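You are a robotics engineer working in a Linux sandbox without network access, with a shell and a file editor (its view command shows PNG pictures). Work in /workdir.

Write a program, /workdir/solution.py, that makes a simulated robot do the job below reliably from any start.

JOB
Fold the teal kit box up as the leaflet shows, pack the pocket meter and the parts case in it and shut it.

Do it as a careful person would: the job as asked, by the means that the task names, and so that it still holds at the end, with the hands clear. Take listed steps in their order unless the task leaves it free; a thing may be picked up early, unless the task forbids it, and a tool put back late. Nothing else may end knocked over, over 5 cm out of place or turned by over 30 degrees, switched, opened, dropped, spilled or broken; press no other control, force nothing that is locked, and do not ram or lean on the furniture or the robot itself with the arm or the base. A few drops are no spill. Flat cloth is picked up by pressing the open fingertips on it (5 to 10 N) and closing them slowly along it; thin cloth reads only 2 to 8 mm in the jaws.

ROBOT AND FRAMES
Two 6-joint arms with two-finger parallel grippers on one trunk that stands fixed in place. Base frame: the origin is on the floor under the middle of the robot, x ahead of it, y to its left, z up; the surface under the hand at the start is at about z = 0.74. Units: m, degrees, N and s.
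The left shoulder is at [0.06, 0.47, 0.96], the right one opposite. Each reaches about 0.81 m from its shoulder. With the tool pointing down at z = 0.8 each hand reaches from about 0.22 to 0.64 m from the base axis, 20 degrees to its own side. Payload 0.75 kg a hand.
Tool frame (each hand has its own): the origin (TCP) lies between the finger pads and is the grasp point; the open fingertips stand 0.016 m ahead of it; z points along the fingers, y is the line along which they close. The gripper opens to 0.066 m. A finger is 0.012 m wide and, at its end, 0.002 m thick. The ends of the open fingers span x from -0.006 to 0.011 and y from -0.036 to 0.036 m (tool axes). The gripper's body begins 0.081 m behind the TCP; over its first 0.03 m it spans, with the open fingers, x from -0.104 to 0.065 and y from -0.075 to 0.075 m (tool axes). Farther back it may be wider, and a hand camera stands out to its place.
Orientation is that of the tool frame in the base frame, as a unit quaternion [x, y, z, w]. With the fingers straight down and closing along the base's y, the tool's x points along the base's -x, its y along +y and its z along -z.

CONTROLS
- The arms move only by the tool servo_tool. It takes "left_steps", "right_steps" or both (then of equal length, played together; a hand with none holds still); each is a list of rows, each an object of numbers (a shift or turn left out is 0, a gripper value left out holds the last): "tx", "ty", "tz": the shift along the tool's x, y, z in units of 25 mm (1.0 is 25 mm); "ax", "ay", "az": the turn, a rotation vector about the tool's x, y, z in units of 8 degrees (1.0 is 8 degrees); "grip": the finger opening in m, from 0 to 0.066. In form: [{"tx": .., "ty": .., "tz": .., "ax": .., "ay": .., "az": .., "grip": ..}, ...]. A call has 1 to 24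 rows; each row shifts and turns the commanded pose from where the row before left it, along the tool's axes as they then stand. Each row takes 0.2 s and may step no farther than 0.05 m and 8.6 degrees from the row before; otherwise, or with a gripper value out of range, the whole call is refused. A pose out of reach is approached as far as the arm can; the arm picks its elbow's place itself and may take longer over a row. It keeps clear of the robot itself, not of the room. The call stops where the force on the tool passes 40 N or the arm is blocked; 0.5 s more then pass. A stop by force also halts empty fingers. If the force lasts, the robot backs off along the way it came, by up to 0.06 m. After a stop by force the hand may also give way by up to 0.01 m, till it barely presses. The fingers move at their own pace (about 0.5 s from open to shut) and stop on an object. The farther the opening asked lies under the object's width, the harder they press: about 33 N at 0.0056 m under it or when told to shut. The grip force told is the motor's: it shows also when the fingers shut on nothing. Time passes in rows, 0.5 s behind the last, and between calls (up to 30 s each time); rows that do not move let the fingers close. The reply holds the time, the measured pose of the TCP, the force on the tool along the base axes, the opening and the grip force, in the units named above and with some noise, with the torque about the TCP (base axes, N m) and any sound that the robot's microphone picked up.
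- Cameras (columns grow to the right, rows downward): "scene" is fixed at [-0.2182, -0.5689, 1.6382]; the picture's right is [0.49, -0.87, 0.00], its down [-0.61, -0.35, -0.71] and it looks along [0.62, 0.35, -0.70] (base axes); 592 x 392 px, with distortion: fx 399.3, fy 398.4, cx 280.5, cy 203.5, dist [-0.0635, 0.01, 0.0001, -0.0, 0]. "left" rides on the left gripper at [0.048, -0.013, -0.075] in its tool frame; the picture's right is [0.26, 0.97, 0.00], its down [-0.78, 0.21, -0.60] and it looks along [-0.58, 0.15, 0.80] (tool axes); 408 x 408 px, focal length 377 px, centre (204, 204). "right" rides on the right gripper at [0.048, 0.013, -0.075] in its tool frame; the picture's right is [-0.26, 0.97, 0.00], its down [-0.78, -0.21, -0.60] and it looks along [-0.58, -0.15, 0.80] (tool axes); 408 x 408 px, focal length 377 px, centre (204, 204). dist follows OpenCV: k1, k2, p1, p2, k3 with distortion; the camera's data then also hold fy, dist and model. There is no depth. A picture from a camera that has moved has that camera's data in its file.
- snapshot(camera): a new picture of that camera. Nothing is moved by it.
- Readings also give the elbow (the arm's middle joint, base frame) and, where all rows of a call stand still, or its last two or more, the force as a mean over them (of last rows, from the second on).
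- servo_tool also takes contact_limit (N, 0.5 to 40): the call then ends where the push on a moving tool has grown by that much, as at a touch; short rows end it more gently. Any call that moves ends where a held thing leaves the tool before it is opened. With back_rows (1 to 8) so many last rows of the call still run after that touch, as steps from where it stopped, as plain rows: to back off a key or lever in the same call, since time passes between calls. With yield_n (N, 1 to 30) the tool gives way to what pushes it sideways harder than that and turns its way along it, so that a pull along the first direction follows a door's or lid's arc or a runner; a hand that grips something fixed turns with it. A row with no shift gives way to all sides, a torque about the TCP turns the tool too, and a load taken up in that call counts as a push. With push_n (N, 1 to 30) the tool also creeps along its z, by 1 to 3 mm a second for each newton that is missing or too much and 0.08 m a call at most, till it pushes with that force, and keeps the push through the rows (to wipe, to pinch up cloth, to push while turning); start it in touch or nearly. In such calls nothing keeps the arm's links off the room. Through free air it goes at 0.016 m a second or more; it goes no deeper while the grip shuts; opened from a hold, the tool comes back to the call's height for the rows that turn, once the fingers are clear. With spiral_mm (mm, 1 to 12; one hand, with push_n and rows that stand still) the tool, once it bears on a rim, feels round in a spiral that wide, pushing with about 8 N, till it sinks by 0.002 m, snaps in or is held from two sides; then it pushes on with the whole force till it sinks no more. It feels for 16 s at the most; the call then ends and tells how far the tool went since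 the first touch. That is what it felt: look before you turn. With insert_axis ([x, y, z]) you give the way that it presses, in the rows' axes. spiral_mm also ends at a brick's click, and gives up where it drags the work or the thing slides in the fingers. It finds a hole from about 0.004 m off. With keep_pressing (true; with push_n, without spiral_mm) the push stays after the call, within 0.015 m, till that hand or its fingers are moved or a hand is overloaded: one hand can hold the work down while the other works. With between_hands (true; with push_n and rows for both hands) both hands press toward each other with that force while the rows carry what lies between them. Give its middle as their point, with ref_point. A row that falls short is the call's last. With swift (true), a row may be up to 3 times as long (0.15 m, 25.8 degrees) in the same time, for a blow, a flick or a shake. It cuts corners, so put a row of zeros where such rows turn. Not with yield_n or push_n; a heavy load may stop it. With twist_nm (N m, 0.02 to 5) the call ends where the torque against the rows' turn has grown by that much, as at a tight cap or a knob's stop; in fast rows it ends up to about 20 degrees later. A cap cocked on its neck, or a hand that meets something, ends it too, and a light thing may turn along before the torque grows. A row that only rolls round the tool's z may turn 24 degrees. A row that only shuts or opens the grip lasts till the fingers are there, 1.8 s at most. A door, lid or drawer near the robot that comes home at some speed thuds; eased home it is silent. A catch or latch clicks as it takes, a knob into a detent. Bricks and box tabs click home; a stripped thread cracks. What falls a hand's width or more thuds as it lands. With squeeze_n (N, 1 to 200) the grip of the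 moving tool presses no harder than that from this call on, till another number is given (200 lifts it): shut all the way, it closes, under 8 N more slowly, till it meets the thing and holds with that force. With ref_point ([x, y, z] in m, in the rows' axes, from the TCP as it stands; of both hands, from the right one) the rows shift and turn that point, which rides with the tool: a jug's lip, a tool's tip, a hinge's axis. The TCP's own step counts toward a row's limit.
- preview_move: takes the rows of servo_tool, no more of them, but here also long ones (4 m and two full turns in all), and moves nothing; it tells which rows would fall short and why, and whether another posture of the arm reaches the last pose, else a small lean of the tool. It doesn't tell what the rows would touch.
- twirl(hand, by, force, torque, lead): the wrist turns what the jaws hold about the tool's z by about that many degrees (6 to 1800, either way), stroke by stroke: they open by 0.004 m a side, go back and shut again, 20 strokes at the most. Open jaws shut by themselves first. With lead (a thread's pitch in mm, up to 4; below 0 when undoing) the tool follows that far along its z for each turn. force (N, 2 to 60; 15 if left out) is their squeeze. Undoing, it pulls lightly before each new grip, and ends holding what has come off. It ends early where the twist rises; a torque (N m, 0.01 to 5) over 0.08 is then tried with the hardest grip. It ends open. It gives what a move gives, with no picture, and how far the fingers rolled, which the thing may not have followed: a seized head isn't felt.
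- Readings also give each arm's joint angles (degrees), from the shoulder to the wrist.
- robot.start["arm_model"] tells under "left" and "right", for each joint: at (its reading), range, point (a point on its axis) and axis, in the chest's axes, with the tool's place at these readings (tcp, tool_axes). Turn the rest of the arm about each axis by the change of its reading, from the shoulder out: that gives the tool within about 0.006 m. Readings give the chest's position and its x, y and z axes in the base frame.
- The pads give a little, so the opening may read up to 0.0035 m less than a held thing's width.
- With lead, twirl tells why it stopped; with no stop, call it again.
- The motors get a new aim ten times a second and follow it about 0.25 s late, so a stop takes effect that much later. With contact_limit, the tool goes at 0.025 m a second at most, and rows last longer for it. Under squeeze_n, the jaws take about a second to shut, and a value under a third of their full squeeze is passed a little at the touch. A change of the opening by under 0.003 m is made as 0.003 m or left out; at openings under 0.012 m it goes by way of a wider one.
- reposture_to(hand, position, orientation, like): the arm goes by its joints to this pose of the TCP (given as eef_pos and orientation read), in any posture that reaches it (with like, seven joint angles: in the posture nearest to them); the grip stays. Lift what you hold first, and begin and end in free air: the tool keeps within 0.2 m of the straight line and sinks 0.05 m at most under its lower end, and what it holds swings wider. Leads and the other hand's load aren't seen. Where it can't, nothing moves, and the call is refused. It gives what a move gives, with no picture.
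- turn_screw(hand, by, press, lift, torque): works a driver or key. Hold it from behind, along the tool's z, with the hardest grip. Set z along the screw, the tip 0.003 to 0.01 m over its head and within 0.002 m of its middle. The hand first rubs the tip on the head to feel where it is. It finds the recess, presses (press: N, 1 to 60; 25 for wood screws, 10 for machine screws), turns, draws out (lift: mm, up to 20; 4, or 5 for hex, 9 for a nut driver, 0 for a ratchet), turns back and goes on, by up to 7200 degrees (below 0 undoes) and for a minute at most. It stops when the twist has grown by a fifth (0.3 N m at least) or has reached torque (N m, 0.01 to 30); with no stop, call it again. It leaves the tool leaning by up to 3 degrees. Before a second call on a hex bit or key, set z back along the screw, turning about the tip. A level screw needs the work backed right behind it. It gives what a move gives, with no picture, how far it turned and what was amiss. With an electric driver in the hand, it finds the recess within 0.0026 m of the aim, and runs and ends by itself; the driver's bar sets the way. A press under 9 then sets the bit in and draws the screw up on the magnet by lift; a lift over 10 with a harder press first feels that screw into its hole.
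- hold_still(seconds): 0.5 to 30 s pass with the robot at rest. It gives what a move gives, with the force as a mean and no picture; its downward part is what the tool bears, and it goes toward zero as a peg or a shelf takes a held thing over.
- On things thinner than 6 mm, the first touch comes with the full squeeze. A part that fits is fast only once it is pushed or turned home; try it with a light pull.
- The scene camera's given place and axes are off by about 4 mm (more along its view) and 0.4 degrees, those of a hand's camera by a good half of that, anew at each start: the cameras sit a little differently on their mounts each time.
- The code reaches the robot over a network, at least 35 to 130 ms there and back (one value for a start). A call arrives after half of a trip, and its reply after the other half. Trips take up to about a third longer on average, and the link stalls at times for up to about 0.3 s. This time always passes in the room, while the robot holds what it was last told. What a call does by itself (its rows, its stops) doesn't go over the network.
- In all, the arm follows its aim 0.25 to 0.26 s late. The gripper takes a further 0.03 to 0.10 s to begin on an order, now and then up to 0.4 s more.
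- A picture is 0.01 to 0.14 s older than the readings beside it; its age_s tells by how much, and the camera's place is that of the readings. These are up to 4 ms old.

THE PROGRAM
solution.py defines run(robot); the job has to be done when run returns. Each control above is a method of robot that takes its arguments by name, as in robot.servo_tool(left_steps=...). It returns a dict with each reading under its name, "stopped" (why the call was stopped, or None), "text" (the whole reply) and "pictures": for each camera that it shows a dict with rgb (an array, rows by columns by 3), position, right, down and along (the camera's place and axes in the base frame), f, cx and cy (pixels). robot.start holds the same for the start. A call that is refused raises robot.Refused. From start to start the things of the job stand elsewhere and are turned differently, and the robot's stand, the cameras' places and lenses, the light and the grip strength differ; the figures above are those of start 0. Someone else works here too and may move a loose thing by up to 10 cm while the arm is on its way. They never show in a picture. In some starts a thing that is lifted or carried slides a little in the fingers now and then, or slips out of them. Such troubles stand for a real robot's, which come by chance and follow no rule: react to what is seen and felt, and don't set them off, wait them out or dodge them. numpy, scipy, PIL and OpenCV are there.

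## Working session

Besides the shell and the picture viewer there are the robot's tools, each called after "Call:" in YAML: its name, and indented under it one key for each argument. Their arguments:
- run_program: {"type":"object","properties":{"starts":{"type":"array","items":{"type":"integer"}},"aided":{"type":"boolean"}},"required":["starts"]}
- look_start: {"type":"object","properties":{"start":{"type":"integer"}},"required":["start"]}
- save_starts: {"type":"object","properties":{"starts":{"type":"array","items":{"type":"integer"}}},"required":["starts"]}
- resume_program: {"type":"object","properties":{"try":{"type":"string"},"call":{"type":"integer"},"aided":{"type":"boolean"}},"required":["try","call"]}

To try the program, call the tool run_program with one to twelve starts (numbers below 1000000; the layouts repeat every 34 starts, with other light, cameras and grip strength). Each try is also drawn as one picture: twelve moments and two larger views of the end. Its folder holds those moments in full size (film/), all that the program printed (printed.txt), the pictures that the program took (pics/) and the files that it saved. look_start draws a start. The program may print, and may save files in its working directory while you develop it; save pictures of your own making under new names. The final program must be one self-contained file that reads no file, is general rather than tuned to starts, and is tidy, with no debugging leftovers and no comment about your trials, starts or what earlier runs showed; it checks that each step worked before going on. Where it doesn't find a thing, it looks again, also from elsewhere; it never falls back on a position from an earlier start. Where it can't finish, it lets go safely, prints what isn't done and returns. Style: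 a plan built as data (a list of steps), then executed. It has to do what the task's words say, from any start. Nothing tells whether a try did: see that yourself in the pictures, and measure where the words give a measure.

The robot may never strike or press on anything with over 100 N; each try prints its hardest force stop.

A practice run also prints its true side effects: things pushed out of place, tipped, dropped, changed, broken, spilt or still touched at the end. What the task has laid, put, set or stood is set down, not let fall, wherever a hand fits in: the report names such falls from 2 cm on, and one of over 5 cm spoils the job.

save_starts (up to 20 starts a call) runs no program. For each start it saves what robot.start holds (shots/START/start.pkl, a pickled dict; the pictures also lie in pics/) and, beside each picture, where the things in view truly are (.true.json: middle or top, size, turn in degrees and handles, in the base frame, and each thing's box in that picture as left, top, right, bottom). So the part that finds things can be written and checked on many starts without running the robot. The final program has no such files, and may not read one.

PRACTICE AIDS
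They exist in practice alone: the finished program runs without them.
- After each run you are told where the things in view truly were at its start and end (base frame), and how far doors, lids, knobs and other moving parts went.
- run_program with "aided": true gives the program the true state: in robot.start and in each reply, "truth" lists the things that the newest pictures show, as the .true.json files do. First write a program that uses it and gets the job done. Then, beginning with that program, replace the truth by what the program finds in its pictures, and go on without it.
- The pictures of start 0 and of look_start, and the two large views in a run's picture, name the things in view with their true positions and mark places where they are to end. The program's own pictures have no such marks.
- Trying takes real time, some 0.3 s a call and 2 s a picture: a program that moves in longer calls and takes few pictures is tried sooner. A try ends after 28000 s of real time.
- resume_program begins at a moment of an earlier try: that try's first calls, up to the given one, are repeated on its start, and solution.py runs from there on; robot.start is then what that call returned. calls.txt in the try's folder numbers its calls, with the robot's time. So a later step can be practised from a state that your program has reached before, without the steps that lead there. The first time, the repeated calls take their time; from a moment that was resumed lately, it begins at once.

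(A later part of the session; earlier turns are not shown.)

Call:
run_program:
  starts: [54,55,57,58,59,60,61,62,63,64,32,33]

```text
start 54: the program ran to its end; ended at 1138 s after 422 calls; force stops 0; side effects: none; picture: runs/092_start54/film.png
truly, at the start (base frame, m): teal kit box middle [0.395, -0.09, 0.741], turned 173.0 degrees; pocket meter middle [0.334, 0.309, 0.748], turned 40.0 degrees; teal kit box inside top [0.395, -0.091, 0.743], turned 173.0 degrees; parts case middle [0.321, -0.454, 0.75], turned -107.0 degrees; teal kit box lid middle [0.368, -0.305, 0.742], turned to 0.0 degrees (shut 90.0, open 0.0); teal kit box right lid wing middle [0.267, -0.296, 0.742], turned to 0.0 degrees (shut 90.0, open 0.0); teal kit box back wall middle [0.381, -0.2, 0.741], turned to -0.0 degrees (shut 90.0, open 0.0); teal kit box right back ear middle [0.271, -0.185, 0.741], turned to 0.0 degrees (shut 90.0, open 0.0); teal kit box lid flap middle [0.355, -0.406, 0.741], turned to -0.0 degrees (shut 90.0, open 0.0); teal kit box left lid wing middle [0.468, -0.321, 0.742], turned to -0.0 degrees (shut 90.0, open 0.0); teal kit box right front ear middle [0.3, 0.036, 0.742], turned to 0.0 degrees (shut 90.0, open 0.0); teal kit box left back ear middle [0.492, -0.213, 0.741], turned to 0.0 degrees (shut 90.0, open 0.0); teal kit box front wall middle [0.41, 0.021, 0.741], turned to 0.0 degrees (shut 90.0, open 0.0); teal kit box wall top middle [0.413, 0.048, 0.741], turned to 0.0 degrees (shut 90.0, open 0.0); teal kit box right side middle [0.285, -0.076, 0.741], turned to 0.0 degrees (shut 90.0, open 0.0); teal kit box inner wall middle [0.417, 0.076, 0.741], turned to 0.0 degrees (shut 90.0, open 0.0)
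truly, at the end (base frame, m): teal kit box middle [0.37, 0.043, 0.741], turned 177.0 degrees; pocket meter middle [0.37, 0.071, 0.751], turned 86.0 degrees; teal kit box inside top [0.37, 0.041, 0.743], turned 177.0 degrees; parts case middle [0.362, 0.002, 0.751], turned 87.0 degrees; orange pulley middle [0.351, 0.475, 0.762], turned 180.0 degrees; pulley rest middle [0.35, 0.475, 0.745], turned -90.0 degrees; teal kit box wall top middle [0.374, 0.126, 0.791], turned to 89.0 degrees (shut 90.0, open 0.0); teal kit box front wall middle [0.374, 0.129, 0.766], turned to 89.4 degrees (shut 90.0, open 0.0); teal kit box lid flap middle [0.373, 0.118, 0.773], turned to 87.7 degrees (shut 90.0, open 0.0); teal kit box lid middle [0.369, 0.035, 0.792], turned to 91.8 degrees (shut 90.0, open 0.0); teal kit box right side middle [0.283, 0.047, 0.766], turned to 89.5 degrees (shut 90.0, open 0.0); teal kit box back wall middle [0.366, -0.045, 0.766], turned to 87.3 degrees (shut 90.0, open 0.0); teal kit box right back ear middle [0.307, -0.038, 0.766], turned to 89.4 degrees (shut 90.0, open 0.0); teal kit box left back ear middle [0.425, -0.044, 0.766], turned to 89.4 degrees (shut 90.0, open 0.0); teal kit box left side middle [0.456, 0.038, 0.766], turned to 89.5 degrees (shut 90.0, open 0.0)
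truly, parts that move: teal kit box lid turns from 90 (shut) to 0 (open) degrees: 0 at the start, -0.2 to 92.3 on the way, 91.8 at the end; teal kit box right lid wing turns from 90 (shut) to 0 (open) degrees: 0 at the start, 0 to 149.7 on the way, 89.2 at the end; teal kit box back wall turns from 90 (shut) to 0 (open) degrees: -0 at the start, -2.4 to 90.5 on the way, 87.3 at the end; teal kit box right back ear turns from 90 (shut) to 0 (open) degrees: 0 at the start, -20.5 to 151.4 on the way, 89.4 at the end; teal kit box lid flap turns from 90 (shut) to 0 (open) degrees: -0 at the start, -19.3 to 136.3 on the way, 87.7 at the end; teal kit box left lid wing turns from 90 (shut) to 0 (open) degrees: -0 at the start, -0 to 148.6 on the way, 88.6 at the end; teal kit box right front ear turns from 90 (shut) to 0 (open) degrees: 0 at the start, -20.6 to 152.1 on the way, 89.6 at the end; teal kit box left back ear turns from 90 (shut) to 0 (open) degrees: 0 at the start, -28.6 to 149.1 on the way, 89.4 at the end
The box is folded, packed and shut.

start 55: the program ran to its end; ended at 1136 s after 418 calls; force stops 0; side effects: none; picture: runs/092_start55/film.png
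truly, at the start (base frame, m): teal kit box middle [0.334, -0.112, 0.741], turned -163.0 degrees; teal kit box inside top [0.335, -0.113, 0.743], turned -163.0 degrees; parts case middle [0.339, -0.451, 0.751], turned 145.0 degrees; teal kit box lid middle [0.398, -0.32, 0.741], turned to -0.0 degrees (shut 90.0, open 0.0); teal kit box front wall middle [0.302, -0.005, 0.741], turned to -0.0 degrees (shut 90.0, open 0.0); teal kit box left front ear middle [0.407, 0.028, 0.741], turned to -0.0 degrees (shut 90.0, open 0.0); teal kit box wall top middle [0.293, 0.021, 0.741], turned to 0.0 degrees (shut 90.0, open 0.0); teal kit box inner wall middle [0.285, 0.047, 0.741], turned to 0.0 degrees (shut 90.0, open 0.0); teal kit box right lid wing middle [0.302, -0.352, 0.741], turned to 0.0 degrees (shut 90.0, open 0.0); teal kit box lid flap middle [0.428, -0.417, 0.741], turned to -0.0 degrees (shut 90.0, open 0.0); teal kit box left lid wing middle [0.495, -0.293, 0.741], turned to 0.0 degrees (shut 90.0, open 0.0); teal kit box left side middle [0.44, -0.079, 0.741], turned to -0.0 degrees (shut 90.0, open 0.0); teal kit box back wall middle [0.367, -0.218, 0.741], turned to 0.0 degrees (shut 90.0, open 0.0); teal kit box right back ear middle [0.261, -0.25, 0.741], turned to 0.0 degrees (shut 90.0, open 0.0); teal kit box right front ear middle [0.195, -0.037, 0.741], turned to 0.0 degrees (shut 90.0, open 0.0); teal kit box left back ear middle [0.473, -0.185, 0.741], turned to 0.0 degrees (shut 90.0, open 0.0)
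truly, at the end (base frame, m): teal kit box middle [0.368, 0.032, 0.741], turned 179.0 degrees; pocket meter middle [0.37, 0.061, 0.751], turned 89.0 degrees; teal kit box inside top [0.368, 0.03, 0.743], turned 179.0 degrees; parts case middle [0.368, -0.007, 0.751], turned 89.0 degrees; orange pulley middle [0.351, 0.425, 0.762], turned 180.0 degrees; pulley rest middle [0.35, 0.425, 0.745], turned -90.0 degrees; white bearing cap middle [0.389, 0.517, 0.762], turned -90.0 degrees; teal kit box wall top middle [0.37, 0.115, 0.791], turned to 89.5 degrees (shut 90.0, open 0.0); teal kit box front wall middle [0.37, 0.119, 0.766], turned to 89.4 degrees (shut 90.0, open 0.0); white bearing post middle [0.461, 0.517, 0.773], turned -90.0 degrees; green brush holder middle [0.384, 0.573, 0.777], turned -90.0 degrees; motor parts holder middle [0.425, 0.545, 0.75], turned -90.0 degrees; blue pole shoe middle [0.457, 0.573, 0.804], turned -90.0 degrees; field coil middle [0.295, 0.585, 0.753], turned -90.0 degrees; teal kit box back wall middle [0.366, -0.055, 0.766], turned to 90.1 degrees (shut 90.0, open 0.0); teal kit box right back ear middle [0.307, -0.05, 0.766], turned to 90.0 degrees (shut 90.0, open 0.0)
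truly, parts that move: teal kit box lid turns from 90 (shut) to 0 (open) degrees: -0 at the start, -4.6 to 92.2 on the way, 92.2 at the end; teal kit box front wall turns from 90 (shut) to 0 (open) degrees: -0 at the start, -2.8 to 90.6 on the way, 89.4 at the end; teal kit box left front ear turns from 90 (shut) to 0 (open) degrees: -0 at the start, -27.9 to 150.4 on the way, 89.6 at the end; teal kit box wall top turns from 90 (shut) to 0 (open) degrees: 0 at the start, -0.1 to 98.1 on the way, 89.5 at the end; teal kit box inner wall turns from 90 (shut) to 0 (open) degrees: 0 at the start, -0.1 to 109.1 on the way, 89.6 at the end; teal kit box right lid wing turns from 90 (shut) to 0 (open) degrees: 0 at the start, 0 to 148.9 on the way, 88.6 at the end; teal kit box lid flap turns from 90 (shut) to 0 (open) degrees: -0 at the start, -17.8 to 136.8 on the way, 88 at the end; teal kit box left lid wing turns from 90 (shut) to 0 (open) degrees: 0 at the start, -0.1 to 144.8 on the way, 87.9 at the end
The box is folded, packed and shut.

start 57: the program ran to its end; ended at 1169 s after 410 calls; force stops 0; side effects: none; picture: runs/092_start57/film.png
truly, at the start (base frame, m): teal kit box middle [0.461, 0.05, 0.741], turned -169.0 degrees; pocket meter middle [0.674, 0.328, 0.748], turned -149.0 degrees; teal kit box inside top [0.461, 0.048, 0.743], turned -169.0 degrees; parts case middle [0.53, -0.299, 0.751], turned 174.0 degrees; field coil middle [0.395, 0.735, 0.753], turned -90.0 degrees; blue thumb nut middle [0.4, 0.66, 0.747], turned -90.0 degrees; green brush holder middle [0.484, 0.723, 0.777], turned -90.0 degrees; motor rotor middle [0.361, 0.902, 0.77], turned 180.0 degrees; white bearing cap middle [0.489, 0.667,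 0.762], turned -90.0 degrees; rotor rest middle [0.36, 0.899, 0.756], turned -90.0 degrees; teal kit box right back ear middle [0.373, -0.08, 0.741], turned to 0.0 degrees (shut 90.0, open 0.0); blue pole shoe middle [0.557, 0.723, 0.804], turned -90.0 degrees; teal kit box right side middle [0.352, 0.028, 0.741], turned to -0.0 degrees (shut 90.0, open 0.0); motor parts holder middle [0.525, 0.695, 0.75], turned -90.0 degrees; white bearing post middle [0.561, 0.667, 0.773], turned -90.0 degrees; teal kit box right lid wing middle [0.404, -0.186, 0.742], turned to 0.0 degrees (shut 90.0, open 0.0)
truly, at the end (base frame, m): teal kit box middle [0.373, 0.04, 0.741], turned 179.0 degrees; pocket meter middle [0.375, 0.065, 0.751], turned -92.0 degrees; teal kit box inside top [0.373, 0.039, 0.743], turned 179.0 degrees; parts case middle [0.372, 0.002, 0.751], turned 89.0 degrees; teal kit box wall top middle [0.375, 0.124, 0.791], turned to 88.9 degrees (shut 90.0, open 0.0); teal kit box front wall middle [0.376, 0.127, 0.766], turned to 89.4 degrees (shut 90.0, open 0.0); orange pulley middle [0.451, 0.575, 0.762], turned 180.0 degrees; teal kit box back wall middle [0.371, -0.046, 0.766], turned to 90.3 degrees (shut 90.0, open 0.0); pulley rest middle [0.45, 0.575, 0.745], turned -90.0 degrees; teal kit box lid middle [0.373, 0.036, 0.787], turned to 91.9 degrees (shut 90.0, open 0.0); teal kit box right back ear middle [0.312, -0.042, 0.766], turned to 89.8 degrees (shut 90.0, open 0.0); teal kit box right side middle [0.287, 0.042, 0.766], turned to 89.4 degrees (shut 90.0, open 0.0); teal kit box left back ear middle [0.431, -0.044, 0.766], turned to 89.8 degrees (shut 90.0, open 0.0); teal kit box left side middle [0.46, 0.038, 0.766], turned to 89.4 degrees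 (shut 90.0, open 0.0); blue thumb nut middle [0.4, 0.66, 0.747], turned -90.0 degrees; white bearing cap middle [0.489, 0.667, 0.762], turned -90.0 degrees
truly, parts that move: teal kit box right back ear turns from 90 (shut) to 0 (open) degrees: 0 at the start, -25.1 to 151.8 on the way, 89.8 at the end; teal kit box right side turns from 90 (shut) to 0 (open) degrees: -0 at the start, -0.1 to 145.1 on the way, 89.4 at the end; teal kit box right lid wing turns from 90 (shut) to 0 (open) degrees: 0 at the start, 0 to 147.7 on the way, 88.2 at the end; teal kit box inner wall turns from 90 (shut) to 0 (open) degrees: 0 at the start, -1.5 to 109.1 on the way, 90.3 at the end; teal kit box wall top turns from 90 (shut) to 0 (open) degrees: 0 at the start, -0.3 to 98.1 on the way, 88.9 at the end; teal kit box right front ear turns from 90 (shut) to 0 (open) degrees: 0 at the start, -25.1 to 152.6 on the way, 89.6 at the end; teal kit box front wall turns from 90 (shut) to 0 (open) degrees: 0 at the start, -1.2 to 90.6 on the way, 89.4 at the end; teal kit box left front ear turns from 90 (shut) to 0 (open) degrees: -0 at the start, -25.5 to 149.3 on the way, 89.6 at the end
The box is folded, packed and shut.

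start 58: the program ran to its end; ended at 1206 s after 445 calls; force stops 0; side effects: none; picture: runs/092_start58/film.png
truly, at the start (base frame, m): teal kit box middle [0.375, 0.044, 0.741], turned 163.0 degrees; pocket meter middle [0.458, 0.37, 0.748], turned 26.0 degrees; teal kit box inside top [0.374, 0.042, 0.743], turned 163.0 degrees; parts case middle [0.441, -0.351, 0.748], turned -151.0 degrees; teal kit box right lid wing middle [0.212, -0.136, 0.741], turned to 0.0 degrees (shut 90.0, open 0.0); teal kit box lid middle [0.31, -0.163, 0.741], turned to -0.0 degrees (shut 90.0, open 0.0); teal kit box back wall middle [0.342, -0.062, 0.741], turned to -0.0 degrees (shut 90.0, open 0.0); teal kit box right back ear middle [0.236, -0.028, 0.741], turned to 0.0 degrees (shut 90.0, open 0.0); teal kit box right front ear middle [0.303, 0.185, 0.741], turned to -0.0 degrees (shut 90.0, open 0.0); teal kit box front wall middle [0.408, 0.15, 0.741], turned to -0.0 degrees (shut 90.0, open 0.0); teal kit box wall top middle [0.417, 0.177, 0.741], turned to -0.0 degrees (shut 90.0, open 0.0); teal kit box inner wall middle [0.425, 0.203, 0.741], turned to -0.0 degrees (shut 90.0, open 0.0); teal kit box right side middle [0.269, 0.077, 0.741], turned to 0.0 degrees (shut 90.0, open 0.0); teal kit box lid flap middle [0.279, -0.26, 0.741], turned to 0.0 degrees (shut 90.0, open 0.0); teal kit box left lid wing middle [0.405, -0.197, 0.741], turned to 0.0 degrees (shut 90.0, open 0.0); teal kit box left back ear middle [0.448, -0.095, 0.741], turned to 0.0 degrees (shut 90.0, open 0.0)
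truly, at the end (base frame, m): teal kit box middle [0.381, 0.035, 0.741], turned 178.0 degrees; pocket meter middle [0.386, 0.065, 0.751], turned 88.0 degrees; teal kit box inside top [0.381, 0.033, 0.743], turned 178.0 degrees; parts case middle [0.378, -0.005, 0.751], turned -91.0 degrees; teal kit box wall top middle [0.383, 0.118, 0.791], turned to 87.4 degrees (shut 90.0, open 0.0); orange pulley middle [0.401, 0.525, 0.762], turned 180.0 degrees; teal kit box front wall middle [0.384, 0.122, 0.766], turned to 89.4 degrees (shut 90.0, open 0.0); teal kit box inner wall middle [0.383, 0.115, 0.767], turned to 91.8 degrees (shut 90.0, open 0.0); pulley rest middle [0.4, 0.525, 0.745], turned -90.0 degrees; teal kit box back wall middle [0.378, -0.051, 0.766], turned to 90.3 degrees (shut 90.0, open 0.0); teal kit box right back ear middle [0.319, -0.047, 0.766], turned to 89.8 degrees (shut 90.0, open 0.0); teal kit box lid middle [0.381, 0.03, 0.788], turned to 91.8 degrees (shut 90.0, open 0.0); blue thumb nut middle [0.35, 0.61, 0.747], turned -90.0 degrees; teal kit box right side middle [0.294, 0.038, 0.766], turned to 89.4 degrees (shut 90.0, open 0.0); teal kit box left back ear middle [0.438, -0.05, 0.766], turned to 89.8 degrees (shut 90.0, open 0.0); white bearing cap middle [0.439, 0.617, 0.762], turned -90.0 degrees
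truly, parts that move: teal kit box right lid wing turns from 90 (shut) to 0 (open) degrees: 0 at the start, 0 to 148.6 on the way, 88.7 at the end; teal kit box lid turns from 90 (shut) to 0 (open) degrees: -0 at the start, -8.2 to 91.8 on the way, 91.8 at the end; teal kit box back wall turns from 90 (shut) to 0 (open) degrees: -0 at the start, -3.2 to 90.5 on the way, 90.3 at the end; teal kit box right back ear turns from 90 (shut) to 0 (open) degrees: 0 at the start, -25.4 to 152.3 on the way, 89.8 at the end; teal kit box right front ear turns from 90 (shut) to 0 (open) degrees: -0 at the start, -25.5 to 152.9 on the way, 89.6 at the end; teal kit box front wall turns from 90 (shut) to 0 (open) degrees: -0 at the start, -1.3 to 90.6 on the way, 89.4 at the end; teal kit box wall top turns from 90 (shut) to 0 (open) degrees: -0 at the start, -1.2 to 98.1 on the way, 87.4 at the end; teal kit box inner wall turns from 90 (shut) to 0 (open) degrees: -0 at the start, -1.2 to 108.5 on the way, 91.8 at the end
The box is folded, packed and shut.

start 59: the program ran to its end; ended at 1123 s after 398 calls; force stops 0; side effects: none; picture: runs/092_start59/film.png
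truly, at the start (base frame, m): teal kit box middle [0.29, 0.161, 0.742], turned 174.0 degrees; pocket meter middle [0.382, 0.427, 0.748], turned 102.0 degrees; teal kit box inside top [0.29, 0.159, 0.743], turned 174.0 degrees; parts case middle [0.382, -0.233, 0.748], turned -48.0 degrees; teal kit box back wall middle [0.278, 0.05, 0.742], turned to -0.1 degrees (shut 90.0, open 0.0); teal kit box lid middle [0.266, -0.055, 0.741], turned to 0.1 degrees (shut 90.0, open 0.0); teal kit box left back ear middle [0.388, 0.038, 0.742], turned to -0.0 degrees (shut 90.0, open 0.0); teal kit box left lid wing middle [0.366, -0.07, 0.741], turned to 0.0 degrees (shut 90.0, open 0.0); teal kit box lid flap middle [0.254, -0.156, 0.741], turned to -0.0 degrees (shut 90.0, open 0.0); teal kit box left side middle [0.401, 0.148, 0.742], turned to -0.0 degrees (shut 90.0, open 0.0); teal kit box front wall middle [0.303, 0.271, 0.742], turned to 0.0 degrees (shut 90.0, open 0.0); orange pulley middle [0.301, 0.575, 0.762], turned 180.0 degrees; teal kit box left front ear middle [0.413, 0.26, 0.742], turned to 0.0 degrees (shut 90.0, open 0.0); teal kit box inner wall middle [0.309, 0.326, 0.742], turned to 0.0 degrees (shut 90.0, open 0.0); teal kit box wall top middle [0.306, 0.299, 0.742], turned to 0.0 degrees (shut 90.0, open 0.0); pulley rest middle [0.3, 0.575, 0.745], turned -90.0 degrees
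truly, at the end (base frame, m): teal kit box middle [0.363, 0.029, 0.741], turned 177.0 degrees; pocket meter middle [0.368, 0.06, 0.751], turned 87.0 degrees; teal kit box inside top [0.363, 0.028, 0.743], turned 177.0 degrees; parts case middle [0.361, -0.012, 0.751], turned -93.0 degrees; teal kit box wall top middle [0.368, 0.113, 0.791], turned to 88.8 degrees (shut 90.0, open 0.0); teal kit box front wall middle [0.368, 0.116, 0.766], turned to 89.4 degrees (shut 90.0, open 0.0); teal kit box lid flap middle [0.368, 0.105, 0.773], turned to 87.7 degrees (shut 90.0, open 0.0); teal kit box back wall middle [0.358, -0.058, 0.766], turned to 87.3 degrees (shut 90.0, open 0.0); teal kit box right back ear middle [0.299, -0.051, 0.766], turned to 89.4 degrees (shut 90.0, open 0.0); teal kit box left back ear middle [0.418, -0.057, 0.766], turned to 89.4 degrees (shut 90.0, open 0.0); teal kit box lid middle [0.363, 0.022, 0.792], turned to 91.8 degrees (shut 90.0, open 0.0); teal kit box right lid wing middle [0.281, 0.03, 0.773], turned to 89.2 degrees (shut 90.0, open 0.0); teal kit box right side middle [0.277, 0.034, 0.766], turned to 89.5 degrees (shut 90.0, open 0.0); teal kit box left side middle [0.45, 0.024, 0.766], turned to 89.5 degrees (shut 90.0, open 0.0); motor parts holder middle [0.375, 0.695, 0.75], turned -90.0 degrees; box leaflet middle [0.646, -0.043, 0.873], turned -84.0 degrees
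truly, parts that move: teal kit box back wall turns from 90 (shut) to 0 (open) degrees: -0.1 at the start, -1 to 90.5 on the way, 87.3 at the end; teal kit box lid turns from 90 (shut) to 0 (open) degrees: 0.1 at the start, -0.2 to 92.2 on the way, 91.8 at the end; teal kit box left back ear turns from 90 (shut) to 0 (open) degrees: -0 at the start, -28.7 to 148.9 on the way, 89.4 at the end; teal kit box left lid wing turns from 90 (shut) to 0 (open) degrees: 0 at the start, -0.2 to 147.9 on the way, 88.1 at the end; teal kit box lid flap turns from 90 (shut) to 0 (open) degrees: -0 at the start, -17.2 to 136.8 on the way, 87.7 at the end; teal kit box left side turns from 90 (shut) to 0 (open) degrees: -0 at the start, -0 to 146.9 on the way, 89.5 at the end; teal kit box front wall turns from 90 (shut) to 0 (open) degrees: 0 at the start, -4.8 to 90.6 on the way, 89.4 at the end; teal kit box left front ear turns from 90 (shut) to 0 (open) degrees: 0 at the start, -28.7 to 149.2 on the way, 89.6 at the end
The box is folded, packed and shut.

start 60: the program ran to its end; ended at 1153 s after 421 calls; force stops 0; side effects: none; picture: runs/092_start60/film.png
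truly, at the start (base frame, m): teal kit box middle [0.359, 0.073, 0.741], turned -163.0 degrees; pocket meter middle [0.45, 0.335, 0.748], turned 65.0 degrees; teal kit box inside top [0.359, 0.071, 0.743], turned -163.0 degrees; parts case middle [0.478, -0.305, 0.748], turned -60.0 degrees; teal kit box back wall middle [0.391, -0.034, 0.741], turned to -0.0 degrees (shut 90.0, open 0.0); teal kit box right back ear middle [0.284, -0.065, 0.741], turned to 0.0 degrees (shut 90.0, open 0.0); teal kit box lid middle [0.421, -0.135, 0.741], turned to 0.0 degrees (shut 90.0, open 0.0); teal kit box right lid wing middle [0.326, -0.167, 0.741], turned to 0.0 degrees (shut 90.0, open 0.0); teal kit box front wall middle [0.327, 0.179, 0.741], turned to -0.0 degrees (shut 90.0, open 0.0); teal kit box wall top middle [0.318, 0.206, 0.741], turned to -0.0 degrees (shut 90.0, open 0.0); teal kit box inner wall middle [0.311, 0.232, 0.741], turned to 0.0 degrees (shut 90.0, open 0.0); teal kit box right side middle [0.252, 0.041, 0.741], turned to 0.0 degrees (shut 90.0, open 0.0); teal kit box right front ear middle [0.22, 0.149, 0.741], turned to -0.0 degrees (shut 90.0, open 0.0); teal kit box left back ear middle [0.497, -0.001, 0.741], turned to 0.0 degrees (shut 90.0, open 0.0); teal kit box left front ear middle [0.432, 0.213, 0.741], turned to -0.0 degrees (shut 90.0, open 0.0); teal kit box left lid wing middle [0.519, -0.109, 0.741], turned to 0.0 degrees (shut 90.0, open 0.0)
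truly, at the end (base frame, m): teal kit box middle [0.37, 0.042, 0.741], turned 179.0 degrees; pocket meter middle [0.369, 0.072, 0.751], turned 89.0 degrees; teal kit box inside top [0.37, 0.04, 0.743], turned 179.0 degrees; parts case middle [0.371, 0.003, 0.751], turned -91.0 degrees; teal kit box wall top middle [0.372, 0.125, 0.791], turned to 85.0 degrees (shut 90.0, open 0.0); orange pulley middle [0.351, 0.525, 0.762], turned 180.0 degrees; teal kit box front wall middle [0.372, 0.128, 0.766], turned to 89.4 degrees (shut 90.0, open 0.0); pulley rest middle [0.35, 0.525, 0.745], turned -90.0 degrees; teal kit box inner wall middle [0.372, 0.121, 0.767], turned to 94.1 degrees (shut 90.0, open 0.0); teal kit box back wall middle [0.368, -0.046, 0.766], turned to 87.4 degrees (shut 90.0, open 0.0); teal kit box lid middle [0.37, 0.034, 0.791], turned to 92.1 degrees (shut 90.0, open 0.0); teal kit box right back ear middle [0.309, -0.041, 0.766], turned to 89.4 degrees (shut 90.0, open 0.0); white bearing cap middle [0.389, 0.617, 0.762], turned -90.0 degrees; blue thumb nut middle [0.3, 0.61, 0.747], turned -90.0 degrees; teal kit box right side middle [0.283, 0.043, 0.766], turned to 89.6 degrees (shut 90.0, open 0.0); teal kit box left back ear middle [0.427, -0.043, 0.766], turned to 89.4 degrees (shut 90.0, open 0.0)
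truly, parts that move: teal kit box back wall turns from 90 (shut) to 0 (open) degrees: -0 at the start, -1.2 to 90.6 on the way, 87.4 at the end; teal kit box right back ear turns from 90 (shut) to 0 (open) degrees: 0 at the start, -22.2 to 153.2 on the way, 89.4 at the end; teal kit box lid turns from 90 (shut) to 0 (open) degrees: 0 at the start, -4.5 to 92.7 on the way, 92.1 at the end; teal kit box right lid wing turns from 90 (shut) to 0 (open) degrees: 0 at the start, 0 to 149.2 on the way, 89 at the end; teal kit box front wall turns from 90 (shut) to 0 (open) degrees: -0 at the start, -2.5 to 90.6 on the way, 89.4 at the end; teal kit box wall top turns from 90 (shut) to 0 (open) degrees: -0 at the start, -0.6 to 98.2 on the way, 85 at the end; teal kit box inner wall turns from 90 (shut) to 0 (open) degrees: 0 at the start, -0.3 to 109.4 on the way, 94.1 at the end; teal kit box right side turns from 90 (shut) to 0 (open) degrees: 0 at the start, 0 to 144.1 on the way, 89.6 at the end
The box is folded, packed and shut.

start 61: the program ran to its end; ended at 1160 s after 428 calls; force stops 0; side effects: none; picture: runs/092_start61/film.png
truly, at the start (base frame, m): teal kit box middle [0.358, 0.074, 0.741], turned 177.0 degrees; pocket meter middle [0.357, 0.365, 0.748], turned 106.0 degrees; teal kit box inside top [0.358, 0.072, 0.743], turned 177.0 degrees; parts case middle [0.357, -0.39, 0.748], turned -143.0 degrees; teal kit box lid middle [0.346, -0.143, 0.741], turned to 0.0 degrees (shut 90.0, open 0.0); teal kit box back wall middle [0.352, -0.037, 0.741], turned to -0.0 degrees (shut 90.0, open 0.0); teal kit box right lid wing middle [0.245, -0.141, 0.741], turned to 0.0 degrees (shut 90.0, open 0.0); teal kit box right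 back ear middle [0.241, -0.031, 0.741], turned to 0.0 degrees (shut 90.0, open 0.0); teal kit box left lid wing middle [0.447, -0.152, 0.741], turned to 0.0 degrees (shut 90.0, open 0.0); teal kit box lid flap middle [0.341, -0.245, 0.741], turned to 0.0 degrees (shut 90.0, open 0.0); teal kit box left back ear middle [0.463, -0.043, 0.741], turned to 0.0 degrees (shut 90.0, open 0.0); teal kit box front wall middle [0.365, 0.185, 0.741], turned to -0.0 degrees (shut 90.0, open 0.0); teal kit box right front ear middle [0.254, 0.192, 0.741], turned to -0.0 degrees (shut 90.0, open 0.0); teal kit box wall top middle [0.366, 0.213, 0.741], turned to -0.0 degrees (shut 90.0, open 0.0); teal kit box inner wall middle [0.368, 0.24, 0.741], turned to 0.0 degrees (shut 90.0, open 0.0); teal kit box right side middle [0.247, 0.08, 0.741], turned to 0.0 degrees (shut 90.0, open 0.0)
truly, at the end (base frame, m): teal kit box middle [0.37, 0.039, 0.741], turned 176.0 degrees; pocket meter middle [0.369, 0.07, 0.751], turned -93.0 degrees; teal kit box inside top [0.37, 0.037, 0.743], turned 176.0 degrees; parts case middle [0.364, -0.001, 0.751], turned -93.0 degrees; teal kit box wall top middle [0.375, 0.122, 0.791], turned to 85.9 degrees (shut 90.0, open 0.0); orange pulley middle [0.301, 0.525, 0.762], turned 180.0 degrees; teal kit box front wall middle [0.376, 0.125, 0.766], turned to 89.4 degrees (shut 90.0, open 0.0); teal kit box lid flap middle [0.375, 0.114, 0.774], turned to 88.0 degrees (shut 90.0, open 0.0); teal kit box inner wall middle [0.375, 0.118, 0.767], turned to 93.2 degrees (shut 90.0, open 0.0); pulley rest middle [0.3, 0.525, 0.745], turned -90.0 degrees; teal kit box back wall middle [0.364, -0.049, 0.766], turned to 87.3 degrees (shut 90.0, open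 0.0); teal kit box lid middle [0.37, 0.032, 0.792], turned to 91.5 degrees (shut 90.0, open 0.0); teal kit box right lid wing middle [0.288, 0.041, 0.773], turned to 88.8 degrees (shut 90.0, open 0.0); teal kit box right side middle [0.283, 0.044, 0.766], turned to 89.5 degrees (shut 90.0, open 0.0); teal kit box right back ear middle [0.305, -0.041, 0.766], turned to 89.4 degrees (shut 90.0, open 0.0); teal kit box left back ear middle [0.424, -0.048, 0.766], turned to 89.4 degrees (shut 90.0, open 0.0)
truly, parts that move: teal kit box lid turns from 90 (shut) to 0 (open) degrees: 0 at the start, -5 to 92.1 on the way, 91.5 at the end; teal kit box back wall turns from 90 (shut) to 0 (open) degrees: -0 at the start, -2.1 to 90.6 on the way, 87.3 at the end; teal kit box right lid wing turns from 90 (shut) to 0 (open) degrees: 0 at the start, 0 to 149.2 on the way, 88.8 at the end; teal kit box right back ear turns from 90 (shut) to 0 (open) degrees: 0 at the start, -21 to 152.6 on the way, 89.4 at the end; teal kit box left lid wing turns from 90 (shut) to 0 (open) degrees: 0 at the start, -0.1 to 146.9 on the way, 87.8 at the end; teal kit box lid flap turns from 90 (shut) to 0 (open) degrees: 0 at the start, -19 to 137.2 on the way, 88 at the end; teal kit box left back ear turns from 90 (shut) to 0 (open) degrees: 0 at the start, -27.7 to 148 on the way, 89.4 at the end; teal kit box front wall turns from 90 (shut) to 0 (open) degrees: -0 at the start, -1.2 to 90.6 on the way, 89.4 at the end
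pack the parts case: the parts case is no longer where it was seen
The box is folded, packed and shut.

start 62: the program ran to its end; ended at 1182 s after 434 calls; force stops 0; side effects: none; picture: runs/092_start62/film.png
truly, at the start (base frame, m): teal kit box middle [0.451, 0.035, 0.741], turned 153.0 degrees; pocket meter middle [0.473, 0.393, 0.748], turned -63.0 degrees; teal kit box inside top [0.45, 0.033, 0.743], turned 153.0 degrees; parts case middle [0.456, -0.332, 0.748], turned -71.0 degrees; teal kit box right front ear middle [0.403, 0.185, 0.741], turned to -0.0 degrees (shut 90.0, open 0.0); teal kit box back wall middle [0.4, -0.064, 0.741], turned to -0.0 degrees (shut 90.0, open 0.0); teal kit box lid middle [0.352, -0.159, 0.741], turned to 0.0 degrees (shut 90.0, open 0.0); teal kit box right lid wing middle [0.26, -0.116, 0.741], turned to 0.0 degrees (shut 90.0, open 0.0); teal kit box right back ear middle [0.301, -0.013, 0.741], turned to 0.0 degrees (shut 90.0, open 0.0); teal kit box inner wall middle [0.526, 0.183, 0.741], turned to 0.0 degrees (shut 90.0, open 0.0); teal kit box wall top middle [0.514, 0.159, 0.741], turned to -0.0 degrees (shut 90.0, open 0.0); teal kit box front wall middle [0.501, 0.134, 0.741], turned to -0.0 degrees (shut 90.0, open 0.0); teal kit box left lid wing middle [0.44, -0.208, 0.741], turned to 0.0 degrees (shut 90.0, open 0.0); teal kit box left back ear middle [0.499, -0.114, 0.741], turned to 0.0 degrees (shut 90.0, open 0.0); teal kit box lid flap middle [0.305, -0.249, 0.741], turned to 0.0 degrees (shut 90.0, open 0.0); teal kit box right side middle [0.352, 0.085, 0.741], turned to 0.0 degrees (shut 90.0, open 0.0)
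truly, at the end (base frame, m): teal kit box middle [0.366, 0.041, 0.741], turned 179.0 degrees; pocket meter middle [0.362, 0.071, 0.751], turned 89.0 degrees; teal kit box inside top [0.366, 0.04, 0.743], turned 179.0 degrees; parts case middle [0.365, 0.001, 0.751], turned -91.0 degrees; teal kit box wall top middle [0.367, 0.125, 0.791], turned to 89.4 degrees (shut 90.0, open 0.0); teal kit box front wall middle [0.367, 0.128, 0.766], turned to 89.4 degrees (shut 90.0, open 0.0); orange pulley middle [0.401, 0.525, 0.762], turned 180.0 degrees; teal kit box inner wall middle [0.367, 0.121, 0.766], turned to 89.7 degrees (shut 90.0, open 0.0); pulley rest middle [0.4, 0.525, 0.745], turned -90.0 degrees; teal kit box back wall middle [0.364, -0.046, 0.766], turned to 87.4 degrees (shut 90.0, open 0.0); teal kit box lid middle [0.366, 0.034, 0.79], turned to 92.6 degrees (shut 90.0, open 0.0); teal kit box right back ear middle [0.305, -0.041, 0.766], turned to 89.4 degrees (shut 90.0, open 0.0); blue thumb nut middle [0.35, 0.61, 0.747], turned -90.0 degrees; teal kit box right side middle [0.279, 0.043, 0.766], turned to 89.6 degrees (shut 90.0, open 0.0); teal kit box left back ear middle [0.424, -0.043, 0.766], turned to 89.4 degrees (shut 90.0, open 0.0); white bearing cap middle [0.439, 0.617, 0.762], turned -90.0 degrees
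truly, parts that move: teal kit box right front ear turns from 90 (shut) to 0 (open) degrees: -0 at the start, -25.1 to 153.3 on the way, 89.6 at the end; teal kit box back wall turns from 90 (shut) to 0 (open) degrees: -0 at the start, -2.3 to 90.5 on the way, 87.4 at the end; teal kit box lid turns from 90 (shut) to 0 (open) degrees: 0 at the start, -0.2 to 92.8 on the way, 92.6 at the end; teal kit box right lid wing turns from 90 (shut) to 0 (open) degrees: 0 at the start, 0 to 149.5 on the way, 89.1 at the end; teal kit box right back ear turns from 90 (shut) to 0 (open) degrees: 0 at the start, -25.1 to 151.8 on the way, 89.4 at the end; teal kit box inner wall turns from 90 (shut) to 0 (open) degrees: 0 at the start, 0 to 109.4 on the way, 89.7 at the end; teal kit box wall top turns from 90 (shut) to 0 (open) degrees: -0 at the start, -0.3 to 98.1 on the way, 89.4 at the end; teal kit box front wall turns from 90 (shut) to 0 (open) degrees: -0 at the start, -1.1 to 90.6 on the way, 89.4 at the end
The box is folded, packed and shut.

start 63: the program ran to its end; ended at 1167 s after 438 calls; force stops 0; side effects: none; picture: runs/092_start63/film.png
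truly, at the start (base frame, m): teal kit box middle [0.375, 0.005, 0.741], turned -164.0 degrees; pocket meter middle [0.453, 0.308, 0.748], turned 0.0 degrees; teal kit box inside top [0.375, 0.004, 0.743], turned -164.0 degrees; parts case middle [0.323, -0.383, 0.748], turned 150.0 degrees; teal kit box right back ear middle [0.298, -0.131, 0.741], turned to 0.0 degrees (shut 90.0, open 0.0); teal kit box right lid wing middle [0.337, -0.234, 0.741], turned to 0.0 degrees (shut 90.0, open 0.0); teal kit box back wall middle [0.405, -0.102, 0.741], turned to -0.0 degrees (shut 90.0, open 0.0); teal kit box right front ear middle [0.238, 0.084, 0.741], turned to -0.0 degrees (shut 90.0, open 0.0); teal kit box lid middle [0.434, -0.204, 0.741], turned to 0.0 degrees (shut 90.0, open 0.0); teal kit box right side middle [0.268, -0.025, 0.741], turned to 0.0 degrees (shut 90.0, open 0.0); teal kit box front wall middle [0.345, 0.112, 0.741], turned to -0.0 degrees (shut 90.0, open 0.0); teal kit box wall top middle [0.337, 0.139, 0.741], turned to -0.0 degrees (shut 90.0, open 0.0); teal kit box inner wall middle [0.33, 0.166, 0.741], turned to 0.0 degrees (shut 90.0, open 0.0); teal kit box left back ear middle [0.512, -0.071, 0.741], turned to 0.0 degrees (shut 90.0, open 0.0); teal kit box lid flap middle [0.461, -0.301, 0.741], turned to 0.0 degrees (shut 90.0, open 0.0); teal kit box left lid wing middle [0.532, -0.18, 0.741], turned to 0.0 degrees (shut 90.0, open 0.0)
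truly, at the end (base frame, m): teal kit box middle [0.372, 0.032, 0.741], turned 177.0 degrees; pocket meter middle [0.374, 0.063, 0.751], turned 88.0 degrees; teal kit box inside top [0.371, 0.03, 0.743], turned 177.0 degrees; parts case middle [0.372, -0.006, 0.751], turned 87.0 degrees; orange pulley middle [0.351, 0.475, 0.762], turned 180.0 degrees; pulley rest middle [0.35, 0.475, 0.745], turned -90.0 degrees; teal kit box wall top middle [0.375, 0.116, 0.791], turned to 89.1 degrees (shut 90.0, open 0.0); teal kit box front wall middle [0.376, 0.119, 0.766], turned to 89.4 degrees (shut 90.0, open 0.0); teal kit box lid flap middle [0.375, 0.107, 0.768], turned to 86.2 degrees (shut 90.0, open 0.0); teal kit box back wall middle [0.367, -0.056, 0.766], turned to 87.5 degrees (shut 90.0, open 0.0); teal kit box right back ear middle [0.309, -0.049, 0.766], turned to 89.4 degrees (shut 90.0, open 0.0); teal kit box left back ear middle [0.427, -0.054, 0.766], turned to 89.4 degrees (shut 90.0, open 0.0); teal kit box lid middle [0.371, 0.025, 0.789], turned to 93.5 degrees (shut 90.0, open 0.0); teal kit box right side middle [0.285, 0.036, 0.766], turned to 89.6 degrees (shut 90.0, open 0.0); teal kit box right lid wing middle [0.289, 0.032, 0.77], turned to 87.9 degrees (shut 90.0, open 0.0); teal kit box left side middle [0.458, 0.028, 0.766], turned to 89.5 degrees (shut 90.0, open 0.0)
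truly, parts that move: teal kit box right back ear turns from 90 (shut) to 0 (open) degrees: 0 at the start, -25.5 to 152.2 on the way, 89.4 at the end; teal kit box right lid wing turns from 90 (shut) to 0 (open) degrees: 0 at the start, 0 to 147.3 on the way, 87.9 at the end; teal kit box back wall turns from 90 (shut) to 0 (open) degrees: -0 at the start, -0.9 to 90.5 on the way, 87.5 at the end; teal kit box right front ear turns from 90 (shut) to 0 (open) degrees: -0 at the start, -25.5 to 151.6 on the way, 89.6 at the end; teal kit box lid turns from 90 (shut) to 0 (open) degrees: 0 at the start, -0.2 to 93.5 on the way, 93.5 at the end; teal kit box right side turns from 90 (shut) to 0 (open) degrees: 0 at the start, 0 to 145.3 on the way, 89.6 at the end; teal kit box front wall turns from 90 (shut) to 0 (open) degrees: -0 at the start, -1.8 to 90.5 on the way, 89.4 at the end; teal kit box wall top turns from 90 (shut) to 0 (open) degrees: -0 at the start, -0.7 to 98 on the way, 89.1 at the end
The box is folded, packed and shut.

start 64: the program ran to its end; ended at 1109 s after 413 calls; force stops 0; side effects: none; picture: runs/092_start64/film.png
truly, at the start (base frame, m): teal kit box middle [0.37, 0.087, 0.741], turned -169.0 degrees; pocket meter middle [0.431, 0.355, 0.748], turned -58.0 degrees; teal kit box inside top [0.37, 0.085, 0.743], turned -169.0 degrees; parts case middle [0.38, -0.347, 0.748], turned -40.0 degrees; teal kit box front wall middle [0.349, 0.196, 0.741], turned to -0.0 degrees (shut 90.0, open 0.0); teal kit box wall top middle [0.343, 0.223, 0.741], turned to -0.0 degrees (shut 90.0, open 0.0); teal kit box right front ear middle [0.24, 0.176, 0.741], turned to -0.0 degrees (shut 90.0, open 0.0); teal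 kit box right side middle [0.261, 0.065, 0.741], turned to 0.0 degrees (shut 90.0, open 0.0); teal kit box right lid wing middle [0.313, -0.149, 0.741], turned to 0.0 degrees (shut 90.0, open 0.0); teal kit box inner wall middle [0.338, 0.25, 0.741], turned to 0.0 degrees (shut 90.0, open 0.0); teal kit box lid middle [0.411, -0.127, 0.741], turned to 0.0 degrees (shut 90.0, open 0.0); teal kit box left front ear middle [0.457, 0.218, 0.741], turned to -0.0 degrees (shut 90.0, open 0.0); teal kit box back wall middle [0.391, -0.023, 0.741], turned to -0.0 degrees (shut 90.0, open 0.0); teal kit box left side middle [0.479, 0.108, 0.741], turned to 0.0 degrees (shut 90.0, open 0.0); teal kit box lid flap middle [0.431, -0.226, 0.741], turned to 0.0 degrees (shut 90.0, open 0.0); teal kit box left lid wing middle [0.511, -0.111, 0.741], turned to 0.0 degrees (shut 90.0, open 0.0)
truly, at the end (base frame, m): teal kit box middle [0.373, 0.044, 0.741], turned 177.0 degrees; pocket meter middle [0.372, 0.075, 0.751], turned 87.0 degrees; teal kit box inside top [0.373, 0.042, 0.743], turned 177.0 degrees; parts case middle [0.37, 0.006, 0.751], turned -93.0 degrees; teal kit box wall top middle [0.377, 0.127, 0.791], turned to 88.2 degrees (shut 90.0, open 0.0); orange pulley middle [0.351, 0.525, 0.762], turned 180.0 degrees; teal kit box front wall middle [0.377, 0.131, 0.766], turned to 89.4 degrees (shut 90.0, open 0.0); teal kit box inner wall middle [0.377, 0.124, 0.767], turned to 91.0 degrees (shut 90.0, open 0.0); pulley rest middle [0.35, 0.525, 0.745], turned -90.0 degrees; teal kit box lid middle [0.373, 0.037, 0.791], turned to 92.2 degrees (shut 90.0, open 0.0); teal kit box back wall middle [0.369, -0.044, 0.766], turned to 87.4 degrees (shut 90.0, open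 0.0); teal kit box right lid wing middle [0.291, 0.044, 0.772], turned to 89.5 degrees (shut 90.0, open 0.0); teal kit box right side middle [0.286, 0.048, 0.766], turned to 89.5 degrees (shut 90.0, open 0.0); teal kit box right back ear middle [0.31, -0.037, 0.766], turned to 89.4 degrees (shut 90.0, open 0.0); blue thumb nut middle [0.3, 0.61, 0.747], turned -90.0 degrees; teal kit box left back ear middle [0.428, -0.042, 0.766], turned to 89.4 degrees (shut 90.0, open 0.0)
truly, parts that move: teal kit box front wall turns from 90 (shut) to 0 (open) degrees: -0 at the start, -2.1 to 90.6 on the way, 89.4 at the end; teal kit box wall top turns from 90 (shut) to 0 (open) degrees: -0 at the start, -0.2 to 97.1 on the way, 88.2 at the end; teal kit box right front ear turns from 90 (shut) to 0 (open) degrees: -0 at the start, -27.6 to 151.9 on the way, 89.6 at the end; teal kit box right side turns from 90 (shut) to 0 (open) degrees: 0 at the start, 0 to 146 on the way, 89.5 at the end; teal kit box right lid wing turns from 90 (shut) to 0 (open) degrees: 0 at the start, 0 to 150.1 on the way, 89.5 at the end; teal kit box inner wall turns from 90 (shut) to 0 (open) degrees: 0 at the start, 0 to 109.8 on the way, 91 at the end; teal kit box lid turns from 90 (shut) to 0 (open) degrees: 0 at the start, -4.9 to 92.5 on the way, 92.2 at the end; teal kit box left front ear turns from 90 (shut) to 0 (open) degrees: -0 at the start, -28.9 to 150.1 on the way, 89.6 at the end
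The box is folded, packed and shut.

start 32: the program ran to its end; ended at 1209 s after 439 calls; force stops 0; side effects: none; picture: runs/092_start32/film.png
truly, at the start (base frame, m): teal kit box middle [0.378, 0.069, 0.741], turned 157.0 degrees; pocket meter middle [0.402, 0.346, 0.748], turned -157.0 degrees; teal kit box inside top [0.378, 0.068, 0.743], turned 157.0 degrees; parts case middle [0.443, -0.26, 0.748], turned -46.0 degrees; teal kit box right front ear middle [0.319, 0.216, 0.741], turned to -0.0 degrees (shut 90.0, open 0.0); teal kit box front wall middle [0.421, 0.172, 0.741], turned to -0.0 degrees (shut 90.0, open 0.0); teal kit box wall top middle [0.432, 0.198, 0.741], turned to -0.0 degrees (shut 90.0, open 0.0); teal kit box inner wall middle [0.442, 0.223, 0.741], turned to -0.0 degrees (shut 90.0, open 0.0); teal kit box right side middle [0.276, 0.112, 0.741], turned to 0.0 degrees (shut 90.0, open 0.0); teal kit box back wall middle [0.336, -0.033, 0.741], turned to -0.0 degrees (shut 90.0, open 0.0); teal kit box lid middle [0.295, -0.131, 0.741], turned to -0.0 degrees (shut 90.0, open 0.0); teal kit box left front ear middle [0.524, 0.13, 0.741], turned to -0.0 degrees (shut 90.0, open 0.0); teal kit box left back ear middle [0.438, -0.076, 0.741], turned to 0.0 degrees (shut 90.0, open 0.0); teal kit box left lid wing middle [0.387, -0.173, 0.741], turned to 0.0 degrees (shut 90.0, open 0.0); teal kit box left side middle [0.481, 0.027, 0.741], turned to 0.0 degrees (shut 90.0, open 0.0); teal kit box lid flap middle [0.256, -0.225, 0.741], turned to 0.0 degrees (shut 90.0, open 0.0)
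truly, at the end (base frame, m): teal kit box middle [0.367, 0.039, 0.741], turned 180.0 degrees; pocket meter middle [0.367, 0.07, 0.751], turned -90.0 degrees; teal kit box inside top [0.367, 0.037, 0.743], turned 180.0 degrees; parts case middle [0.368, -0.003, 0.751], turned -91.0 degrees; teal kit box wall top middle [0.368, 0.123, 0.791], turned to 89.2 degrees (shut 90.0, open 0.0); teal kit box front wall middle [0.368, 0.126, 0.766], turned to 89.4 degrees (shut 90.0, open 0.0); orange pulley middle [0.401, 0.525, 0.762], turned 180.0 degrees; teal kit box inner wall middle [0.368, 0.119, 0.766], turned to 90.0 degrees (shut 90.0, open 0.0); pulley rest middle [0.4, 0.525, 0.745], turned -90.0 degrees; teal kit box back wall middle [0.367, -0.049, 0.766], turned to 87.4 degrees (shut 90.0, open 0.0); teal kit box right back ear middle [0.308, -0.044, 0.766], turned to 89.4 degrees (shut 90.0, open 0.0); teal kit box lid middle [0.367, 0.032, 0.791], turned to 92.5 degrees (shut 90.0, open 0.0); teal kit box right side middle [0.281, 0.04, 0.766], turned to 89.7 degrees (shut 90.0, open 0.0); teal kit box right lid wing middle [0.285, 0.036, 0.772], turned to 88.8 degrees (shut 90.0, open 0.0); teal kit box left back ear middle [0.426, -0.045, 0.766], turned to 89.4 degrees (shut 90.0, open 0.0); white bearing cap middle [0.439, 0.617, 0.762], turned -90.0 degrees
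truly, parts that move: teal kit box right front ear turns from 90 (shut) to 0 (open) degrees: -0 at the start, -28.1 to 152.8 on the way, 89.6 at the end; teal kit box front wall turns from 90 (shut) to 0 (open) degrees: -0 at the start, -1.2 to 90.6 on the way, 89.4 at the end; teal kit box wall top turns from 90 (shut) to 0 (open) degrees: -0 at the start, -0.7 to 97.1 on the way, 89.2 at the end; teal kit box inner wall turns from 90 (shut) to 0 (open) degrees: -0 at the start, -0.7 to 109.9 on the way, 90 at the end; teal kit box right side turns from 90 (shut) to 0 (open) degrees: 0 at the start, 0 to 146.8 on the way, 89.7 at the end; teal kit box back wall turns from 90 (shut) to 0 (open) degrees: -0 at the start, -1.6 to 90.5 on the way, 87.4 at the end; teal kit box lid turns from 90 (shut) to 0 (open) degrees: -0 at the start, -4.2 to 93.2 on the way, 92.5 at the end; teal kit box left front ear turns from 90 (shut) to 0 (open) degrees: -0 at the start, -35.9 to 150.9 on the way, 89.6 at the end
The box is folded, packed and shut.

start 33: the program ran to its end; ended at 1219 s after 446 calls; force stops 0; side effects: none; picture: runs/092_start33/film.png
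truly, at the start (base frame, m): teal kit box middle [0.432, 0.101, 0.741], turned -180.0 degrees; pocket meter middle [0.331, 0.38, 0.748], turned -53.0 degrees; teal kit box inside top [0.432, 0.099, 0.743], turned -180.0 degrees; parts case middle [0.458, -0.313, 0.748], turned -158.0 degrees; teal kit box inner wall middle [0.431, 0.268, 0.741], turned to 0.0 degrees (shut 90.0, open 0.0); teal kit box right lid wing middle [0.333, -0.12, 0.741], turned to 0.0 degrees (shut 90.0, open 0.0); teal kit box wall top middle [0.431, 0.24, 0.741], turned to -0.0 degrees (shut 90.0, open 0.0); teal kit box lid middle [0.434, -0.116, 0.741], turned to 0.0 degrees (shut 90.0, open 0.0); teal kit box right back ear middle [0.322, -0.011, 0.741], turned to 0.0 degrees (shut 90.0, open 0.0); teal kit box front wall middle [0.431, 0.212, 0.741], turned to -0.0 degrees (shut 90.0, open 0.0); teal kit box back wall middle [0.433, -0.01, 0.741], turned to -0.0 degrees (shut 90.0, open 0.0); teal kit box lid flap middle [0.435, -0.218, 0.741], turned to 0.0 degrees (shut 90.0, open 0.0); teal kit box right front ear middle [0.32, 0.213, 0.741], turned to -0.0 degrees (shut 90.0, open 0.0); teal kit box left front ear middle [0.542, 0.214, 0.741], turned to -0.0 degrees (shut 90.0, open 0.0); teal kit box left lid wing middle [0.535, -0.119, 0.741], turned to 0.0 degrees (shut 90.0, open 0.0); orange pulley middle [0.351, 0.575, 0.762], turned 180.0 degrees
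truly, at the end (base frame, m): teal kit box middle [0.38, 0.039, 0.741], turned 177.0 degrees; pocket meter middle [0.377, 0.071, 0.751], turned 87.0 degrees; teal kit box inside top [0.379, 0.037, 0.743], turned 177.0 degrees; parts case middle [0.378, 0.001, 0.751], turned 87.0 degrees; teal kit box wall top middle [0.384, 0.122, 0.791], turned to 88.7 degrees (shut 90.0, open 0.0); teal kit box front wall middle [0.384, 0.126, 0.766], turned to 89.4 degrees (shut 90.0, open 0.0); teal kit box inner wall middle [0.384, 0.118, 0.767], turned to 90.4 degrees (shut 90.0, open 0.0); orange pulley middle [0.351, 0.575, 0.762], turned 180.0 degrees; pulley rest middle [0.35, 0.575, 0.745], turned -90.0 degrees; teal kit box back wall middle [0.375, -0.048, 0.766], turned to 90.3 degrees (shut 90.0, open 0.0); teal kit box lid middle [0.379, 0.034, 0.787], turned to 92.0 degrees (shut 90.0, open 0.0); teal kit box right back ear middle [0.316, -0.041, 0.766], turned to 89.8 degrees (shut 90.0, open 0.0); teal kit box right side middle [0.293, 0.044, 0.766], turned to 89.5 degrees (shut 90.0, open 0.0); teal kit box left back ear middle [0.434, -0.048, 0.766], turned to 89.8 degrees (shut 90.0, open 0.0); teal kit box left lid wing middle [0.462, 0.032, 0.768], turned to 87.9 degrees (shut 90.0, open 0.0); teal kit box left side middle [0.466, 0.034, 0.766], turned to 89.7 degrees (shut 90.0, open 0.0)
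truly, parts that move: teal kit box inner wall turns from 90 (shut) to 0 (open) degrees: 0 at the start, -0.4 to 108.9 on the way, 90.4 at the end; teal kit box right lid wing turns from 90 (shut) to 0 (open) degrees: 0 at the start, 0 to 148.4 on the way, 88.4 at the end; teal kit box wall top turns from 90 (shut) to 0 (open) degrees: -0 at the start, -0.7 to 98.1 on the way, 88.7 at the end; teal kit box lid turns from 90 (shut) to 0 (open) degrees: 0 at the start, -1.2 to 92 on the way, 92 at the end; teal kit box right back ear turns from 90 (shut) to 0 (open) degrees: 0 at the start, -26.1 to 151.7 on the way, 89.8 at the end; teal kit box front wall turns from 90 (shut) to 0 (open) degrees: -0 at the start, -1.3 to 90.6 on the way, 89.4 at the end; teal kit box back wall turns from 90 (shut) to 0 (open) degrees: -0 at the start, -2 to 90.5 on the way, 90.3 at the end; teal kit box lid flap turns from 90 (shut) to 0 (open) degrees: 0 at the start, -16.9 to 136.5 on the way, 88.3 at the end
pack the parts case: the parts case is no longer where it was seen
pack the parts case: the parts case is not in the fingers
The box is folded, packed and shut.
```

```bash
cd /workdir; cp solution.py /tmp/solution_092.py; for d in runs/092_start*; do echo "$(basename $d): $(cut -c1-150 $d/printed.txt | tr '\n' '|')"; done
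```

```text
092_start32: The box is folded, packed and shut.|
092_start33: pack the parts case: the parts case is no longer where it was seen|pack the parts case: the parts case is not in the fingers|The box is folded, packed and shut.|
092_start54: The box is folded, packed and shut.|
092_start55: The box is folded, packed and shut.|
092_start57: The box is folded, packed and shut.|
092_start58: The box is folded, packed and shut.|
092_start59: The box is folded, packed and shut.|
092_start60: The box is folded, packed and shut.|
092_start61: pack the parts case: the parts case is no longer where it was seen|The box is folded, packed and shut.|
092_start62: The box is folded, packed and shut.|
092_start63: The box is folded, packed and shut.|
092_start64: The box is folded, packed and shut.|
```

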